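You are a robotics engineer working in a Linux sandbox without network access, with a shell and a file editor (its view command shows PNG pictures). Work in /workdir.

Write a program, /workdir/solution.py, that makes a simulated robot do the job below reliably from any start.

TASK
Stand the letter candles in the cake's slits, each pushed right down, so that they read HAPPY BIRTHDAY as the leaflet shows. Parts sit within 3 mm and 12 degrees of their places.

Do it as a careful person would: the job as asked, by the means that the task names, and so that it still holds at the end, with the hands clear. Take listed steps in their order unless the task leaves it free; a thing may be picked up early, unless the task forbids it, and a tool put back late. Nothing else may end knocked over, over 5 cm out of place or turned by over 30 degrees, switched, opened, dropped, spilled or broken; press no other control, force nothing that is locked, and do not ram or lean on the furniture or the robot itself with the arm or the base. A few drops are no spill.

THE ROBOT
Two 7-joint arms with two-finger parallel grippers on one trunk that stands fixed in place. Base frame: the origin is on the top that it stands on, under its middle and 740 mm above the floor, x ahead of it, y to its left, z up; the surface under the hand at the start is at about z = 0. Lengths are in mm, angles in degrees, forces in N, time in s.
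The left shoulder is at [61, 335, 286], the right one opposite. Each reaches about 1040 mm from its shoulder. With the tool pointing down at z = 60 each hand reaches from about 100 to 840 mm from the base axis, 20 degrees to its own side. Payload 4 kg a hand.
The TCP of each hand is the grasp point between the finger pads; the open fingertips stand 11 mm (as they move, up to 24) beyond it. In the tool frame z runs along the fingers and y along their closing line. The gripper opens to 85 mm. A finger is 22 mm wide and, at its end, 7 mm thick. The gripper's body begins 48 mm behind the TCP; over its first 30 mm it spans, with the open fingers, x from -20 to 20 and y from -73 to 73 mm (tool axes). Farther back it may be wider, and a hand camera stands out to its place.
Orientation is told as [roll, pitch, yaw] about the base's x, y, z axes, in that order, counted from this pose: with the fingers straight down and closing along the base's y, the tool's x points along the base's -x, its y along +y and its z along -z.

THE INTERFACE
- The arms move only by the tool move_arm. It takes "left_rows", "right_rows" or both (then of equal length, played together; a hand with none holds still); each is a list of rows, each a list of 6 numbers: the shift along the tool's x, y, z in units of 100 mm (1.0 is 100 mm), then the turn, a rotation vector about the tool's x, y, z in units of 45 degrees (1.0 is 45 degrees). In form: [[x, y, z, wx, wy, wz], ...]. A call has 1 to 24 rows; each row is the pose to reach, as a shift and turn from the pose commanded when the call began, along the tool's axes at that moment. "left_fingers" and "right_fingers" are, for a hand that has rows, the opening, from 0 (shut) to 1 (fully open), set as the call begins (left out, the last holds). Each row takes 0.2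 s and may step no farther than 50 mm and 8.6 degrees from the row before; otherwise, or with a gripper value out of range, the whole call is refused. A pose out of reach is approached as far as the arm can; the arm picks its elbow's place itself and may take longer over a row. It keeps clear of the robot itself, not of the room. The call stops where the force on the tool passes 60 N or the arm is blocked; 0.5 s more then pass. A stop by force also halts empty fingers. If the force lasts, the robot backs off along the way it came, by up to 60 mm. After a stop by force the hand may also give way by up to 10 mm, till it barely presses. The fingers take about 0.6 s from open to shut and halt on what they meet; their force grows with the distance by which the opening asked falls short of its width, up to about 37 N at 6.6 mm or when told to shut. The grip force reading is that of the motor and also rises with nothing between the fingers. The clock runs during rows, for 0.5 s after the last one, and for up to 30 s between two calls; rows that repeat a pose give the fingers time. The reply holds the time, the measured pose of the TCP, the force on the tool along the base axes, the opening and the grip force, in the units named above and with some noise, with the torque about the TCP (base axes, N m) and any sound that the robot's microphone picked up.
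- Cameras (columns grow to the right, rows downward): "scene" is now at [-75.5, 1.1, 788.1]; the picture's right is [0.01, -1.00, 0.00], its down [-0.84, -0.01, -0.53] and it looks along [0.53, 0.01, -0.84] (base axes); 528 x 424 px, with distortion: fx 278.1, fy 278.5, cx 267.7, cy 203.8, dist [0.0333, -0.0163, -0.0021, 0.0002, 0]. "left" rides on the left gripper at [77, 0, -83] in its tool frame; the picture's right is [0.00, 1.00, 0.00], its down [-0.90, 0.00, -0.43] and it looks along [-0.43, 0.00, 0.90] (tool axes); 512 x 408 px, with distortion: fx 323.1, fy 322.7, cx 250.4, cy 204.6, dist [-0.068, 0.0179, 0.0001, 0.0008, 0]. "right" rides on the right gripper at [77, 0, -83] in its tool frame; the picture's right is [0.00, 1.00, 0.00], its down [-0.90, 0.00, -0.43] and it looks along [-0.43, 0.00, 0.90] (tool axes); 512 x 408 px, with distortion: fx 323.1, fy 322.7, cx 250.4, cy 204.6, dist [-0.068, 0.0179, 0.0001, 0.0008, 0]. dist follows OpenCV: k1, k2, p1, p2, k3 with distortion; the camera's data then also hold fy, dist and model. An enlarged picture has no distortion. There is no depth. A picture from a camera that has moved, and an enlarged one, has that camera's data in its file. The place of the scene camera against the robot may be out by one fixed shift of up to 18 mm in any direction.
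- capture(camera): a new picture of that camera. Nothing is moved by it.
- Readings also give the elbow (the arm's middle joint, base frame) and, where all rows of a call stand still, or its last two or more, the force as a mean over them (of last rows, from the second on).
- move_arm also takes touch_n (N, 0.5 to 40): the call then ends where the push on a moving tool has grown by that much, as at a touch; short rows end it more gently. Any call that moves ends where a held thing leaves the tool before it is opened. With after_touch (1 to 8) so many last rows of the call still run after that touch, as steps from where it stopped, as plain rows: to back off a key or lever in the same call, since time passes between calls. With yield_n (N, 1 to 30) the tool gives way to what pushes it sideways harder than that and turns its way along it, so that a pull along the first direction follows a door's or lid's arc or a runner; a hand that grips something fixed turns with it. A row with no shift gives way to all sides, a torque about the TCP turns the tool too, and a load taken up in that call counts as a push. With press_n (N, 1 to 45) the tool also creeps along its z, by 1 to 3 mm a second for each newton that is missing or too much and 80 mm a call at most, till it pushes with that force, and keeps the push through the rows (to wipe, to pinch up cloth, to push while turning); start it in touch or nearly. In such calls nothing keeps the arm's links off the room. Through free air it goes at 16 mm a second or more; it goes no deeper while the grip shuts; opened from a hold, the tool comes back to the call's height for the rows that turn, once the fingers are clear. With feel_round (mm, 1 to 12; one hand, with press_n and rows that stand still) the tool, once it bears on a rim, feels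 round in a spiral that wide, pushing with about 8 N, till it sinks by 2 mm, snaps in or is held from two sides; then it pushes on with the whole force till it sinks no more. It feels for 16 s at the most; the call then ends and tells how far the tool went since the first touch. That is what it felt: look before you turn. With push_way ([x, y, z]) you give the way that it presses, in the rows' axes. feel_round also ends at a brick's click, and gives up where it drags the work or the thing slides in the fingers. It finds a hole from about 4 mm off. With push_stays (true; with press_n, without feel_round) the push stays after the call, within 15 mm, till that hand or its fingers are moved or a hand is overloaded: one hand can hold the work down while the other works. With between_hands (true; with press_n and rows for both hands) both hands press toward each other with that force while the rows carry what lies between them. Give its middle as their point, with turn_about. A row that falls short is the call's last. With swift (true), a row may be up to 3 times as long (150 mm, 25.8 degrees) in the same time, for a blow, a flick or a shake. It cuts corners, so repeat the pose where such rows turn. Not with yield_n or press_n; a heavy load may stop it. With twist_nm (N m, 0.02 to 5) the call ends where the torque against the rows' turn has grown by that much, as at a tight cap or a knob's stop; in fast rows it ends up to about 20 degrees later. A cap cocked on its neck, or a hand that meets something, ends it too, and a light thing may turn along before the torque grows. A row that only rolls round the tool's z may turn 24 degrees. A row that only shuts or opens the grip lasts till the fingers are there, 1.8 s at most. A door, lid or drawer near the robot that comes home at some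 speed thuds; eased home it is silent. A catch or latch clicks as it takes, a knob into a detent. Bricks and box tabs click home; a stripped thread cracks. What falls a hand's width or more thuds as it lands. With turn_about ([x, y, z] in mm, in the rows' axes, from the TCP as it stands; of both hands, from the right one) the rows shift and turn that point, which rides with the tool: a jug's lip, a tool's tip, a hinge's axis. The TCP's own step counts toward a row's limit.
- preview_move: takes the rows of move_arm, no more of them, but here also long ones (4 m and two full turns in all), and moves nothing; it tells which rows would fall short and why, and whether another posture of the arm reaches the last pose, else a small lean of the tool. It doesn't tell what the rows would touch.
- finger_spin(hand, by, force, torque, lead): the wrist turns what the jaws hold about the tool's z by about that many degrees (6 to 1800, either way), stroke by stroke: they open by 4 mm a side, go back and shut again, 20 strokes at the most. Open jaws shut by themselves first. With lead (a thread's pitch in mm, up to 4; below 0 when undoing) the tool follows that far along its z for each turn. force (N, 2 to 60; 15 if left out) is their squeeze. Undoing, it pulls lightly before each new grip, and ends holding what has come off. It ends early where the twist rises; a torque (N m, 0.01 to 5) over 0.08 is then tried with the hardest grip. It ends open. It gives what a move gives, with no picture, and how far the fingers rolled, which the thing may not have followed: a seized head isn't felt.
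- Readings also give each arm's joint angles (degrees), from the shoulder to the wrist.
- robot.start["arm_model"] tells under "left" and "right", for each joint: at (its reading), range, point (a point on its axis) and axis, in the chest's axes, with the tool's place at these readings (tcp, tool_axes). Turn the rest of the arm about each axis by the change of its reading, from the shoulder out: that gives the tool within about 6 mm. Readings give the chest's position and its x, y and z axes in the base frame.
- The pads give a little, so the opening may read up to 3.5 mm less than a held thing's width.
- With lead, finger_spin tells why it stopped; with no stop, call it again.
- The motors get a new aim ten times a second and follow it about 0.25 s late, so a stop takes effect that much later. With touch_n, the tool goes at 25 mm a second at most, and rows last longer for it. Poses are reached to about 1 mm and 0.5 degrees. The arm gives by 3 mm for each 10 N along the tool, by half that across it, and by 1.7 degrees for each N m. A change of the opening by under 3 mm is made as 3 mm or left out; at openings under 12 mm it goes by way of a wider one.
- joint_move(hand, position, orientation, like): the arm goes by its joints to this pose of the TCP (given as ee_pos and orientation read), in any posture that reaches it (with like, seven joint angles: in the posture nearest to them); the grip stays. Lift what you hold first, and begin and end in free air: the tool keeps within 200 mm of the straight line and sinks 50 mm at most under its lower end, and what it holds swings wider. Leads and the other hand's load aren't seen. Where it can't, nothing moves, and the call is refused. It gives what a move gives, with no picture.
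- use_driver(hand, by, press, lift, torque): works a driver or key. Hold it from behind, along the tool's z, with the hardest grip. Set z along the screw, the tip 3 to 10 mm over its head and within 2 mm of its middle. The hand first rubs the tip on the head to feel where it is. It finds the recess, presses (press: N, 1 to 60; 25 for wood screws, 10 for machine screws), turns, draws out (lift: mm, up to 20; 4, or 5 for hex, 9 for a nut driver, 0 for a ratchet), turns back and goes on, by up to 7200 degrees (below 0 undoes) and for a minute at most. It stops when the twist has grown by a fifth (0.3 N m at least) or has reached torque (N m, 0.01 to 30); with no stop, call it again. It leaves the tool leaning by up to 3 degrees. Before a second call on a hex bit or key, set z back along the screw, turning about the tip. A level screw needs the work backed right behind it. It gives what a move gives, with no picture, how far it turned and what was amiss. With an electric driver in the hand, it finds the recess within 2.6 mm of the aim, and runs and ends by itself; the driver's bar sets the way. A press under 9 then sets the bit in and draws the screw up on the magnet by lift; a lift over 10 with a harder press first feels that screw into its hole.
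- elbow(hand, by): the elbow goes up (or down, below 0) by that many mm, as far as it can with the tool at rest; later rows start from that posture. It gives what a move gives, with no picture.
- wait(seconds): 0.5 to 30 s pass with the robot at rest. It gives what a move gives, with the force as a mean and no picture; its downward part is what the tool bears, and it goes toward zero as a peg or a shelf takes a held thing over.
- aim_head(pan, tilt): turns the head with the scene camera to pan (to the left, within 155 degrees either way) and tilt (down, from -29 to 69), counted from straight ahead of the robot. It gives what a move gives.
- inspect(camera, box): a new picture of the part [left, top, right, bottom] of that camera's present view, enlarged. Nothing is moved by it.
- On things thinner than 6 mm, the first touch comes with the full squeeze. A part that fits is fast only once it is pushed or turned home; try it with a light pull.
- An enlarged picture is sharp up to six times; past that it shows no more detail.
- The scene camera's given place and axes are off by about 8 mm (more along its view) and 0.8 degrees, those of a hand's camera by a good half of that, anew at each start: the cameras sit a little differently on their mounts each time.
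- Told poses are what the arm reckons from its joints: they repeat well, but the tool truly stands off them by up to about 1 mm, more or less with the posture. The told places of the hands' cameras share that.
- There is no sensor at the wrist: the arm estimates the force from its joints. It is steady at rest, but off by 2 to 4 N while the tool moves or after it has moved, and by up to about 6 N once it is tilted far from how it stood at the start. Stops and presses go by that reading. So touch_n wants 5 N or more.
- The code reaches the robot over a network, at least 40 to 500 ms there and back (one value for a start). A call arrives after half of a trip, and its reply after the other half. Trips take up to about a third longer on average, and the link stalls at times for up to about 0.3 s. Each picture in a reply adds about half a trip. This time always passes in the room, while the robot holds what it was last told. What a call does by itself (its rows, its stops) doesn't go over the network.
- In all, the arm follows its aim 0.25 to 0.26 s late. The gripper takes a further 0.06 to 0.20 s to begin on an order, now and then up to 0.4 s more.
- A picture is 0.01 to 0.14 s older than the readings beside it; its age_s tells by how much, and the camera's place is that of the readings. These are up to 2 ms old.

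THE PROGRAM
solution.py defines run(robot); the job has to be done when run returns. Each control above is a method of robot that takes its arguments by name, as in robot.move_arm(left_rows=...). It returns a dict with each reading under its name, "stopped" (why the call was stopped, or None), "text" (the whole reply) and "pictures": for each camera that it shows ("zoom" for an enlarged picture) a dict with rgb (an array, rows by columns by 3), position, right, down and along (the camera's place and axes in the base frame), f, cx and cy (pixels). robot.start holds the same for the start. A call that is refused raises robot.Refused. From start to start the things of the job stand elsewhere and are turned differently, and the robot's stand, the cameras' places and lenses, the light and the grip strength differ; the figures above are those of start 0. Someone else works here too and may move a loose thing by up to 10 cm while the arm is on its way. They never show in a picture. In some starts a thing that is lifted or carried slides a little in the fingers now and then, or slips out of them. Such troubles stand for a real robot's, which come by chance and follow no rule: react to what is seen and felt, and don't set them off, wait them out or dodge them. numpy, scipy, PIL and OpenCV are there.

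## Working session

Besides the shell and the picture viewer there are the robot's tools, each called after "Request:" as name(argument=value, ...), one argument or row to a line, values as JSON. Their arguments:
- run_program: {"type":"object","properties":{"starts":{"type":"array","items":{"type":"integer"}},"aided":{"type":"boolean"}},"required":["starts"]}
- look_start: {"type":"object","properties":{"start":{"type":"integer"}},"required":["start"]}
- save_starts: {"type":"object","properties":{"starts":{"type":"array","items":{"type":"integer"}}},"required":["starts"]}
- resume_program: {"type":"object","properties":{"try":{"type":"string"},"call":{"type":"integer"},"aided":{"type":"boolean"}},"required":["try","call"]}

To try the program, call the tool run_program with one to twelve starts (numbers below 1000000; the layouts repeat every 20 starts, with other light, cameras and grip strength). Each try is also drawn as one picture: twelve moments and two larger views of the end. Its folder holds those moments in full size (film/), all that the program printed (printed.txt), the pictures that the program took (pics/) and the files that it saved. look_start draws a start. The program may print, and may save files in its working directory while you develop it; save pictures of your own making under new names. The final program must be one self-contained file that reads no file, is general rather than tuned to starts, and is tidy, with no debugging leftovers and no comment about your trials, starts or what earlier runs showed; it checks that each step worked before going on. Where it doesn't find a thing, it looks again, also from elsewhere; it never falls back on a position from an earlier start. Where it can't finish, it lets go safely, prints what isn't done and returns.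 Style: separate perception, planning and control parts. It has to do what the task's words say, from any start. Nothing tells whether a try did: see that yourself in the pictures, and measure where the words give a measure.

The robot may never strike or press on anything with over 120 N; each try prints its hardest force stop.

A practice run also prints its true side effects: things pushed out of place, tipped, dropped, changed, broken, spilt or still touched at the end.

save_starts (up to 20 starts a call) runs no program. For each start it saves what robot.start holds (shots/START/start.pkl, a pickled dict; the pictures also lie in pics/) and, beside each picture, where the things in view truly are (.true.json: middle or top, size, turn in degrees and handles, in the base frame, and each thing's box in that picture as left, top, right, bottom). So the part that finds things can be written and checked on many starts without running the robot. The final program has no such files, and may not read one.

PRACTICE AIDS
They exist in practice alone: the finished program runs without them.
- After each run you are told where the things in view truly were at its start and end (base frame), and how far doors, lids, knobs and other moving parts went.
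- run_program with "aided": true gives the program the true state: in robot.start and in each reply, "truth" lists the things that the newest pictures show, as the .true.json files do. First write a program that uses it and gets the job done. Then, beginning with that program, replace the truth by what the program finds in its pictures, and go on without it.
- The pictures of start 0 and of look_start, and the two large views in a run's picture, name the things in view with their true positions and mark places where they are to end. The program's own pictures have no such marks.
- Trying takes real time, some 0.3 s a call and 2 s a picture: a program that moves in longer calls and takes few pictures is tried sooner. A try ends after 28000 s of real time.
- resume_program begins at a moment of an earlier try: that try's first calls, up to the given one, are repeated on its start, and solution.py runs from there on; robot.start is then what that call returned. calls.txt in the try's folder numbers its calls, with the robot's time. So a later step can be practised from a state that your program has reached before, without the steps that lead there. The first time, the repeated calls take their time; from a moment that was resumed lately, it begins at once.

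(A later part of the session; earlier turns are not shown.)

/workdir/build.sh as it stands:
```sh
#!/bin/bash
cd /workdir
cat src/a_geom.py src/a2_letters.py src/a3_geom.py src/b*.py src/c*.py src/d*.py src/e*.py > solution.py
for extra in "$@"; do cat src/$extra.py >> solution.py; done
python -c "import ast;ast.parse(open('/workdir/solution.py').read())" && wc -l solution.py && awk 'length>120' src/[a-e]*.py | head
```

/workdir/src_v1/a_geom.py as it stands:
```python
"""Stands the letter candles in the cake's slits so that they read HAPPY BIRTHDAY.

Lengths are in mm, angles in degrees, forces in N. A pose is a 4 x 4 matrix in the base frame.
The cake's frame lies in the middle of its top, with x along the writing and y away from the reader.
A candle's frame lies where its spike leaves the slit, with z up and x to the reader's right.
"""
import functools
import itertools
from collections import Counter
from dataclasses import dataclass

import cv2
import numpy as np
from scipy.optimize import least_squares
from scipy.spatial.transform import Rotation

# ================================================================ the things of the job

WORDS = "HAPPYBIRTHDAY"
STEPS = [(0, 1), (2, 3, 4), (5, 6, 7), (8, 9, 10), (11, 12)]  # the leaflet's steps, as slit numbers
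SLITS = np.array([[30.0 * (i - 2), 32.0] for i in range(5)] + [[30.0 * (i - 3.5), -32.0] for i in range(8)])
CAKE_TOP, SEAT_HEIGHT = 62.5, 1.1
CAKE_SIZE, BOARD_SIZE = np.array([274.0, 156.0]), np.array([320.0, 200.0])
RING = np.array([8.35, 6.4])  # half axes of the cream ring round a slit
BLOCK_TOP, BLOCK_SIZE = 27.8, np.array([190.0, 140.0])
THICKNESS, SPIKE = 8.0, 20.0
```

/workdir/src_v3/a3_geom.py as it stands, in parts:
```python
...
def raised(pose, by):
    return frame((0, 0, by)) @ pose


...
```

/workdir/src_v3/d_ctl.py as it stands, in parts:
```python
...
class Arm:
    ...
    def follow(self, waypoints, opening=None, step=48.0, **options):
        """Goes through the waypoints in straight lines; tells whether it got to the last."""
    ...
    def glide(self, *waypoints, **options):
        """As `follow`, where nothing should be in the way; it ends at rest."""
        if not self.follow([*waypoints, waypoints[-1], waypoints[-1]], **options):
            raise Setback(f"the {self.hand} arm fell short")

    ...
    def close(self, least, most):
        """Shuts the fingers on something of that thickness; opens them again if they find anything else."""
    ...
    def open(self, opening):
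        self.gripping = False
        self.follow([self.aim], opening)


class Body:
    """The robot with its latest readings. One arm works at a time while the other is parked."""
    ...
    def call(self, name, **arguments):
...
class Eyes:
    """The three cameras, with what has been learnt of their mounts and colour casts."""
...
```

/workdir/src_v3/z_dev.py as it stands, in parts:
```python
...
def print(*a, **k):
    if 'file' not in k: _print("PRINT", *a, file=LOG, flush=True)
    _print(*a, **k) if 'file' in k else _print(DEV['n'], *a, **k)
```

View /workdir/my/d11.png

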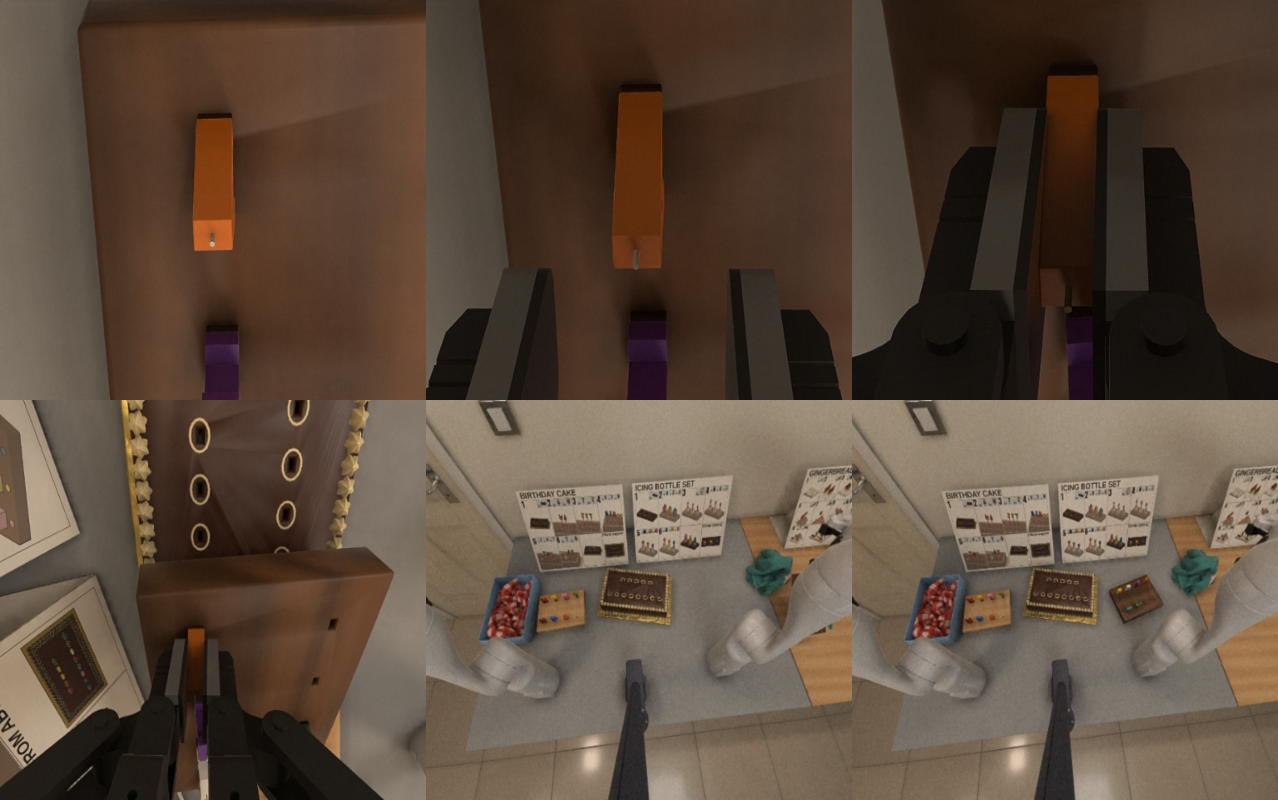

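```bash
cd /workdir && cat > src/z_jam.py <<'E'


def run(robot):
    body = Body(robot); arm = body.arms['right']; eyes = Eyes.__new__(Eyes)
    def say(tag):
        s = body.state
        print(tag, s['right_ee_pos'], s['right_orientation'], 'F', s['right_contact_force'], 'M', s['right_moment'], s['right_finger_gap'])
    def rest(tag):
        say(tag); body.call('wait', seconds=0.5); say('   rest'); body.call('capture', camera='right')
    say('start'); 
    arm.glide(raised(arm.aim, 14)); rest('14')
    arm.glide(raised(arm.aim, 16)); rest('30')
    arm.follow([raised(arm.aim, -30)], step=1.3, touch_n=5); rest('down')
    arm.open(26); rest('open')
    arm.close(6, 10); rest('closed')
    arm.glide(raised(arm.aim, 14)); rest('14')
    arm.glide(raised(arm.aim, 16)); rest('30')
E
./build.sh z_jam; grep -h -A3 "g=26" runs/022_start14/log.txt | grep -B1 -A2 "g=[78]\.[0-9]" | grep -v "@" | awk 'NR<=40' | cut -c1-170
```

```text
1461 solution.py
61 move_arm right t=133.9 [358.4, -452.9, 59.4] [0.1, 0.0, 86.6] J[-21, 28, 2, 128, -2, 24, -69] F[-0.6, -2.0, -1.2] g=26.5 
62 move_arm right t=135.3 [358.4, -452.9, 59.7] [0.1, 0.1, 86.6] J[-21, 28, 2, 128, -2, 24, -69] F[0.2, -2.4, -0.1] g=8.1 
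63 move_arm right t=136.7 [358.2, -452.9, 73.9] [0.1, 0.0, 86.6] J[-21, 26, 2, 128, -2, 27, -69] F[-0.2, -2.2, -0.8] g=8.1 
65 move_arm right t=139.0 [357.7, -453.1, 180.1] [0.1, 0.1, 86.6] J[-20, 12, 3, 120, -1, 49, -70] F[-0.7, -2.3, -1.4] g=8.1 
--
67 move_arm right t=142.6 [306.2, -225.0, 180.4] [0.0, -0.1, 86.4] J[11, 6, -13, 128, 2, 47, -118] F[-1.2, -1.7, 0.5] g=26.5  heard: thud
--
126 move_arm left t=279.0 [365.8, 277.8, 59.7] [-0.2, 0.0, -87.0] J[10, 27, 2, 131, -2, 22, -100] F[0.0, 0.3, 1.8] g=26.5 
127 move_arm left t=280.5 [366.0, 277.8, 59.9] [-0.2, 0.0, -87.0] J[10, 27, 2, 131, -2, 22, -100] F[0.1, 0.2, 1.7] g=8.1 
128 move_arm left t=281.9 [366.1, 278.0, 73.9] [0.0, 0.0, -87.0] J[11, 25, 2, 130, -2, 25, -100] F[-0.7, -0.2, 0.9] g=8.1 
130 move_arm left t=284.2 [365.5, 278.3, 179.9] [0.0, 0.1, -86.9] J[12, 10, 3, 122, -1, 48, -102] F[0.1, 0.2, -0.3] g=8.1 
--
132 move_arm left t=287.5 [332.8, 182.9, 179.7] [0.1, 0.1, -87.0] J[26, 10, -2, 122, 1, 48, -122] F[0.9, 0.3, -0.7] g=26.5  heard: thud
--
191 move_arm right t=422.8 [366.5, -321.2, 59.4] [-0.1, 0.2, 86.2] J[2, 27, 1, 132, -1, 22, -94] F[-1.4, -1.6, 0.0] g=26.5 
192 move_arm right t=424.2 [366.7, -321.2, 59.7] [-0.2, 0.2, 86.2] J[2, 27, 1, 132, -1, 22, -94] F[-1.1, -1.2, -0.3] g=8.1 
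193 move_arm right t=425.6 [366.5, -321.3, 73.3] [-0.1, 0.2, 86.2] J[1, 25, 0, 131, 1, 25, -96] F[0.0, -2.9, -1.1] g=8.1 
195 move_arm right t=428.0 [367.0, -321.4, 180.0] [0.1, 0.1, 86.2] J[1, 10, 0, 122, 0, 48, -95] F[1.8, -2.0, -0.9] g=8.1 
--
197 move_arm right t=431.1 [331.8, -186.9, 180.0] [0.1, 0.1, 86.2] J[21, 10, -8, 122, 2, 48, -124] F[-0.7, -1.4, 0.4] g=26.5  heard: thud
--
368 move_arm left t=792.6 [372.4, 145.4, 59.7] [0.1, -0.1, 92.9] J[30, 31, 0, 121, 0, 28, 56] F[0.4, -1.2, 0.2] g=26.5 
369 move_arm left t=794.0 [372.3, 145.5, 59.6] [0.1, -0.1, 92.9] J[30, 31, 0, 121, 0, 28, 56] F[0.3, -1.2, 0.3] g=8.1 
370 move_arm left t=795.5 [372.5, 145.6, 74.0] [0.1, -0.1, 92.9] J[30, 29, 0, 120, 0, 31, 56] F[-0.1, -0.3, -0.2] g=8.1 
372 move_arm left t=797.8 [372.3, 146.1, 180.1] [0.1, -0.1, 92.9] J[29, 17, -1, 113, 1, 51, 56] F[0.4, 0.4, -1.3] g=8.1 
--
388 move_arm left t=834.8 [370.2, 190.4, 97.6] [0.1, 0.0, 93.0] J[24, 24, 0, 123, 0, 33, 63] F[-0.2, 0.8, 0.3] g=26.5 
--
390 move_arm left t=837.7 [369.7, 190.2, 60.3] [0.1, 0.0, 92.5] J[24, 29, 0, 125, 0, 26, 63] F[0.0, 1.5, -0.8] g=26.5 
391 move_arm left t=839.2 [370.5, 189.7, 60.0] [0.0, 0.0, 92.5] J[24, 29, 0, 125, 0, 26, 63] F[0.3, 1.6, -0.9] g=8.1 
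392 move_arm left t=840.6 [370.2, 189.5, 74.0] [0.0, 0.0, 92.5] J[24, 27, 0, 125, 0, 28, 63] F[1.0, 1.7, -0.4] g=8.1 
394 move_arm left t=842.9 [369.9, 189.8, 180.0] [0.0, -0.1, 92.6] J[23, 14, -2, 117, 0, 49, 63] F[0.1, 0.5, -0.6] g=8.1 
--
423 move_arm left t=909.3 [288.4, 228.5, 99.3] [0.1, -9.9, 92.9] J[35, 19, 2, 134, 14, 34, 42] F[0.0, -0.5, 0.0] g=26.5 
--
425 move_arm left t=912.2 [288.4, 226.7, 60.6] [0.2, -10.0, 92.8] J[36, 26, 3, 136, 16, 25, 39] F[-0.1, -0.9, 0.4] g=26.5 
426 move_arm left t=913.6 [288.4, 226.7, 60.7] [0.2, -9.9, 92.8] J[36, 26, 3, 136, 16, 25, 39] F[0.0, -0.9, 0.6] g=8.1 
427 move_arm left t=915.0 [289.0, 226.5, 75.0] [0.1, -9.9, 92.8] J[35, 23, 2, 136, 15, 28, 40] F[0.4, 0.3, 0.1] g=8.1 
429 move_arm left t=917.4 [288.7, 226.6, 179.8] [0.1, -10.0, 92.9] J[33, 7, -1, 127, 10, 53, 46] F[0.3, -0.7, 0.6] g=8.1 
--
```

Request:
resume_program(
  try="023_start312",
  call=57,
)

```text
start 312: the program ran to its end; ended at 124 s after 21 calls; force stops 0; side effects: lc candle1 is still touched; picture: runs/024_start312/film.png
truly, at the start (base frame, mm): birthday cake middle [335.0, -27.0, 34.0], turned -102.0 degrees; red letter candle middle [336.0, 360.0, 34.0], turned -87.0 degrees; yellow letter candle middle [338.0, 317.0, 34.0], turned -87.0 degrees; pink letter candle middle [341.0, 272.0, 34.0], turned -87.0 degrees; green letter candle middle [344.0, 229.0, 34.0], turned -87.0 degrees; red letter candle middle [256.0, 356.0, 34.0], turned -87.0 degrees; blue letter candle middle [259.0, 312.0, 34.0], turned -87.0 degrees; orange letter candle middle [261.0, 268.0, 34.0], turned -87.0 degrees; yellow letter candle middle [310.0, -276.0, 34.0], turned -74.0 degrees; white letter candle middle [322.0, -318.0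, 34.0], turned -74.0 degrees; purple letter candle middle [334.0, -361.0, 34.0], turned -74.0 degrees; orange letter candle middle [346.0, -403.0, 34.0], turned -74.0 degrees; teal letter candle middle [233.0, -298.0, 34.0], turned -74.0 degrees; green letter candle middle [245.0, -340.0, 34.0], turned -74.0 degrees; icing leaflet middle [587.0, -253.0, 133.0], turned -90.0 degrees; candle leaflet middle [587.0, 207.0, 133.0], turned -90.0 degrees
truly, at the end (base frame, mm): birthday cake middle [335.0, -27.0, 34.0], turned -102.0 degrees; red letter candle middle [336.0, 360.0, 34.0], turned -87.0 degrees; yellow letter candle middle [338.0, 317.0, 34.0], turned -87.0 degrees; pink letter candle middle [341.0, 272.0, 34.0], turned -87.0 degrees; green letter candle middle [344.0, 229.0, 34.0], turned -87.0 degrees; red letter candle middle [256.0, 356.0, 34.0], turned -87.0 degrees; blue letter candle middle [259.0, 312.0, 34.0], turned -87.0 degrees; orange letter candle middle [261.0, 268.0, 34.0], turned -87.0 degrees; yellow letter candle middle [311.0, -274.0, 34.0], turned -75.0 degrees; white letter candle middle [323.0, -317.0, 34.0], turned -75.0 degrees; purple letter candle middle [334.0, -359.0, 34.0], turned -75.0 degrees; orange letter candle middle [346.0, -402.0, 63.0], turned -74.0 degrees; teal letter candle middle [234.0, -296.0, 34.0], turned -75.0 degrees; green letter candle middle [246.0, -338.0, 34.0], turned -75.0 degrees; walnut candle block middle [290.0, -349.0, 14.0], turned -75.0 degrees; teal t-shirt middle [379.0, -655.0, 35.0], its own corners (two of the hem, then the upper outer ends) [[460.0, -659.0, 2.0], [384.0, -678.0, 1.0], [363.0, -556.0, 1.0], [440.0, -728.0, 3.0]], the middle of its top edge [287.0, -602.0, 2.0], 17% lying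 open
start [346.6, -404.4, 60.2] [-0.3, -4.8, 105.4] F [1.2, -0.6, -0.7] M [-0.27, 0.05, 0.05] 8.1
14 [346.8, -403.8, 74.6] [-0.3, -4.9, 105.5] F [0.1, 0.6, -5.3] M [-0.4, -0.22, 0.0] 8.1
   rest [346.7, -403.8, 74.6] [-0.3, -4.9, 105.5] F [0.5, 0.3, -5.1] M [-0.41, -0.24, -0.01] 8.1
30 [347.3, -404.2, 90.3] [-0.1, -4.9, 105.5] F [-1.6, -0.5, -5.2] M [-0.28, -0.56, -0.09] 8.4
   rest [347.3, -404.2, 90.3] [-0.1, -4.9, 105.4] F [-0.9, 0.2, -5.6] M [-0.47, -0.48, -0.09] 8.4
down [347.0, -404.1, 69.4] [0.1, -5.2, 105.5] F [-0.1, 0.5, -0.6] M [-0.12, 0.04, 0.06] 8.1
   rest [347.0, -404.1, 69.2] [0.1, -5.3, 105.5] F [0.0, 0.6, -0.5] M [-0.14, 0.06, 0.07] 8.1
open [347.0, -404.1, 69.2] [0.1, -5.3, 105.4] F [0.3, 0.9, -0.2] M [-0.29, 0.13, 0.11] 25.5
   rest [347.0, -404.1, 69.2] [0.1, -5.3, 105.4] F [0.4, 0.8, -0.2] M [-0.29, 0.15, 0.11] 25.5
closed [347.0, -404.1, 69.2] [0.1, -5.3, 105.5] F [0.3, 0.9, -0.1] M [-0.29, 0.15, 0.11] 8.1
   rest [347.0, -404.1, 69.2] [0.1, -5.3, 105.5] F [0.3, 0.9, -0.2] M [-0.28, 0.15, 0.12] 8.1
14 [346.9, -404.1, 82.3] [0.1, -5.2, 105.5] F [0.0, 0.2, -2.0] M [-0.06, 0.07, -0.13] 8.1
   rest [346.8, -404.0, 82.2] [0.1, -5.3, 105.4] F [0.0, 0.3, -2.0] M [-0.07, 0.07, -0.13] 8.1
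30 [346.7, -403.9, 98.2] [0.1, -5.2, 105.5] F [-0.4, -0.8, -1.4] M [0.11, -0.06, -0.13] 8.1
   rest [346.6, -403.9, 98.2] [0.1, -5.3, 105.5] F [-0.4, -0.7, -1.3] M [0.1, -0.04, -0.11] 8.1
```

```bash
cd /workdir && cat > t50.py <<'E'
import re,glob,numpy as np
np.set_printoptions(precision=2,suppress=True,linewidth=170)
R=[]
for f in sorted(glob.glob('runs/0[12]*/log.txt')):
    M=[]
    for l in open(f):
        m=re.match(r'(\d+) (move_arm|joint_move) (\w+) t=\S+ (\[.*?\]) (\[.*?\]) J\[.*?\] F(\[.*?\]) g=([\d.]+)',l)
        if m: M.append((int(m[1]),m[3],np.array(eval(m[4])),np.array(eval(m[5])),np.array(eval(m[6])),float(m[7])))
    for i in range(1,len(M)-2):
        a,b,c,d=M[i-1:i+3]
        if a[5]>20 and 6<b[5]<10 and b[2][2]<70 and 10<c[2][2]-b[2][2]<18 and d[2][2]>170:
            R.append((c[4][2]-b[4][2],c[4][2]-a[4][2],d[4][2]-b[4][2],c[4][2]-d[4][2],f[5:-8],b[0],b[1],b[2],b[3],a[4],b[4],c[4],d[4]))
print(len(R))
A=np.array([r[:4] for r in R]); print(np.percentile(A,[0,1,5,25,50,75,95,99,100],axis=0))
for r in sorted(R,key=lambda r:r[0])[:25]: print(*[np.round(x,1) if not isinstance(x,str) else x for x in r])
E
python t50.py
```

```text
550
[[-5.   -5.4  -4.1  -3.9 ]
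 [-3.85 -4.   -3.55 -2.85]
 [-3.2  -3.25 -2.9  -2.1 ]
 [-2.   -2.1  -1.7  -0.9 ]
 [-1.2  -1.2  -0.9  -0.3 ]
 [-0.4  -0.33 -0.1   0.4 ]
 [ 0.8   0.85  0.9   1.4 ]
 [ 1.5   1.2   1.7   2.15]
 [ 3.6   3.2   3.9   3.6 ]]
-5.0 -3.6 -2.6 -2.4 017_start0 242 right [ 391.9 -268.5   60.3] [ 0.1 -0.1 78. ] [ 0.6 -1.2  2.8] [ 2.7 -0.4  4.2] [-0.2 -1.5 -0.8] [-1.3 -1.6  1.6]
-4.6 -4.5 -4.1 -0.5 013_start219 52 right [ 257.3 -480.4   61. ] [  0.  -10.   84.7] [-0.7 -0.4  2.6] [-0.3 -0.4  2.7] [-0.2 -1.1 -1.9] [ 0.4 -0.3 -1.4]
-4.6 -4.3 -4.0 -0.6 021_start5 528 right [208.1 346.1  60.9] [  0.2 -15.1  90. ] [-1.4  0.9  3.2] [-1.4  0.7  3.5] [-1.2  0.8 -1.1] [-0.8  0.7 -0.5]
-4.6 -4.5 -0.9 -3.7 022_start11 186 right [336.8 109.2  60.8] [ 0.  -5.1 90.2] [1.  0.2 2.4] [1.2 0.2 2.5] [ 1.4 -0.5 -2.1] [ 0.1 -0.5  1.6]
-4.2 -5.4 -2.1 -2.1 012_start108 92 right [288.6 159.2  60.6] [ -0.1   4.9 -90. ] [ 1.1 -1.5  2.9] [ 0.8 -0.7  1.7] [ 0.3 -1.  -2.5] [ 0.4 -0.1 -0.4]
-4.0 -3.7 -3.4 -0.6 011_start3 284 left [ 189.3 -279.5   61.2] [ -0.1  25.  103.6] [-1.6 -0.8  2.4] [-2.  -0.9  2.7] [-1.3  0.6 -1.3] [-0.8 -0.5 -0.7]
-3.7 -3.5 -1.1 -2.6 013_start218 222 right [ 370.4 -398.7   59.6] [ 0.   0.  91.9] [-0.9 -0.6  2.5] [-0.6 -0.5  2.7] [-1.3  0.4 -1. ] [-0.6  0.7  1.6]
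-3.6 -5.0 -2.7 -0.9 014_start203 75 right [282.7 390.1  61.6] [  0.2 -14.9  90.7] [ 1.4 -1.6  2.2] [ 1.3 -1.9  0.8] [ 0.7  0.6 -2.8] [-0.6 -2.2 -1.9]
-3.5 -3.2 -0.2 -3.3 012_start109 57 right [ 318.7 -439.5   60.4] [ 0.1 -4.9 75.8] [ 2.  -0.9  2.5] [ 1.9 -0.7  2.8] [ 0.3 -0.9 -0.7] [ 1.8 -0.9  2.6]
-3.5 -3.5 -2.9 -0.6 012_start109 99 right [ 352.4 -310.7   60.2] [ 0.2  0.1 74.5] [ 2.7 -2.2  2.9] [ 2.7 -2.1  2.9] [ 0.7 -0.9 -0.6] [ 0.7 -2.8  0. ]
-3.5 -3.6 -2.3 -1.2 014_start203 208 right [203.  342.3  60.9] [ -0.2  25.  -89.5] [-0.8  0.1  1.5] [-0.9  0.5  1.4] [ 0.7  0.8 -2.1] [ 0.  -0.9 -0.9]
-3.5 -3.6 -0.8 -2.7 016_start13 54 left [280.2 396.6  60.9] [-0.1 15.1 96.5] [ 1.7 -0.3  2.4] [ 3.1 -0.2  2.3] [ 1.3 -2.6 -1.2] [ 1.2 -1.2  1.5]
-3.5 -3.5 -1.7 -1.8 019_start2 489 right [290.3 208.4  60. ] [ -0.1   4.9 -93.6] [ 1.3 -1.7  1.9] [ 1.1 -1.7  1.9] [ 0.8 -1.4 -1.6] [-0.4 -1.8  0.2]
-3.5 -3.2 -3.5 0.0 021_start11 129 right [ 314.6 -528.3   59.5] [-0.4  0.  86.4] [ 0.6 -1.1  3. ] [ 1.8 -1.6  3.3] [ 0.   1.  -0.2] [ 0.7 -0.6 -0.2]
-3.5 -3.5 -1.6 -1.9 021_start11 529 right [ 237.9 -437.6   61.1] [  0.1 -15.1  85.7] [1.5 0.5 2.1] [2.2 0.2 2.1] [ 1.4  1.2 -1.4] [0.9 0.6 0.5]
-3.5 -3.4 -2.2 -1.3 021_start5 119 left [287.  259.7  60.3] [  0.    4.9 -90. ] [0.  0.2 1. ] [-0.1  0.2  1.1] [ 0.5  0.7 -2.4] [ 0.8  1.4 -1.1]
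-3.4 -3.5 -2.4 -1.0 013_start218 242 right [287.4 235.3  60.1] [ -0.1   4.8 -88.2] [-0.1  0.2  3.3] [0.3 0.4 3.2] [-0.2 -0.8 -0.2] [0.2 1.2 0.8]
-3.4 -3.4 -2.8 -0.6 021_start5 366 right [288.4 304.2  60.1] [  0.2   5.  -89.9] [-0.5  0.9  2.7] [-0.4  0.8  2.7] [ 0.3 -0.1 -0.7] [ 1.   1.5 -0.1]
-3.4 -3.7 -3.3 -0.1 012_start109 304 right [ 264.5 -326.8   60.6] [-0.1 24.9 75. ] [ 0.2 -1.2  2.7] [ 0.  -1.   2.4] [-1.3 -0.9 -1. ] [-1.4 -2.4 -0.9]
-3.4 -3.3 -2.0 -1.4 020_start11 375 right [336.7 153.   60.9] [ 0.1 -5.1 89.5] [0.9 0.1 2.7] [0.8 0.1 2.8] [ 0.6 -0.6 -0.6] [1.9 1.6 0.8]
-3.3 -3.3 -1.4 -1.9 012_start114 54 left [366.1 277.8  59.5] [ 0.   0.1 92.9] [1.  1.7 1.3] [1.  1.7 1.3] [ 0.7  2.4 -2. ] [ 0.6 -0.1 -0.1]
-3.3 -2.4 -2.8 -0.5 012_start114 286 right [ 355.8 -452.9   60.1] [-0.1  0.  86.4] [-0.3 -0.2  2.1] [ 1.4 -1.2  3. ] [-1.1  1.1 -0.3] [0.9 1.3 0.2]
-3.3 -2.1 -1.9 -1.4 012_start117 58 right [ 370.7 -381.7   59.8] [-0.2 -0.1 89.9] [ 1.2 -0.3  2.8] [ 1.2 -0.5  4. ] [0.6 0.  0.7] [ 0.7 -0.6  2.1]
-3.3 -3.9 -0.6 -2.7 013_start200 293 right [ 305.8 -292.2   61. ] [ 0.  15.1 78.6] [0.  0.5 1.4] [-0.1  0.7  0.8] [ 0.6  0.8 -2.5] [0.8 0.2 0.2]
-3.3 -3.3 -2.9 -0.4 019_start2 276 right [ 377.  -421.7   60.1] [ 0.  -4.9 87.7] [ 0.4 -0.8  2.5] [ 0.4 -0.8  2.5] [-0.4 -1.6 -0.8] [ 0.7 -0.9 -0.4]
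```

```bash
cd /workdir; ls; ls src; cat build.sh; wc -l src/*.py
```

```text
base.py
build.sh
cal1.py
e1.py
e2.py
edit.py
ends.py
geo.py
inh.py
kin.py
lib.py
mont.py
my
pics
plantest.py
runs
shots
show.py
solution.py
src
src_old
src_v1
src_v2
src_v3
start0
t1.py
t10.py
t11.py
t12.py
t13.py
t14.py
t15.py
t16.py
t17.py
t18.py
t19.py
t2.py
t20.py
t21.py
t22.py
t23.py
t24.py
t25.py
t26.py
t27.py
t28.py
t29.py
t3.py
t30.py
t31.py
t32.py
t33.py
t34.py
t35.py
t36.py
t37.py
t38.py
t39.py
t4.py
t40.py
t41.py
t42.py
t43.py
t44.py
t45.py
t46.py
t47.py
t48.py
t49.py
t5.py
t50.py
t6.py
t7.py
t8.py
t9.py
a2_letters.py
a3_geom.py
a_geom.py
b1_view.py
b2_cake.py
b3_candle.py
b4_edges.py
b5_find.py
b6_fallen.py
c_plan.py
d_ctl.py
e_job.py
z_dev.py
z_drop.py
z_exam.py
z_jam.py
z_lose.py
z_move.py
#!/bin/bash
cd /workdir
cat src/a_geom.py src/a2_letters.py src/a3_geom.py src/b*.py src/c*.py src/d*.py src/e*.py > solution.py
for extra in "$@"; do cat src/$extra.py >> solution.py; done
python -c "import ast;ast.parse(open('/workdir/solution.py').read())" && wc -l solution.py && awk 'length>120' src/[a-e]*.py | head
   32 src/a2_letters.py
   85 src/a3_geom.py
   27 src/a_geom.py
   69 src/b1_view.py
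  133 src/b2_cake.py
   84 src/b3_candle.py
   84 src/b4_edges.py
  109 src/b5_find.py
   61 src/b6_fallen.py
  244 src/c_plan.py
  178 src/d_ctl.py
  338 src/e_job.py
   64 src/z_dev.py
   33 src/z_drop.py
   11 src/z_exam.py
   17 src/z_jam.py
   23 src/z_lose.py
   19 src/z_move.py
 1611 total
```

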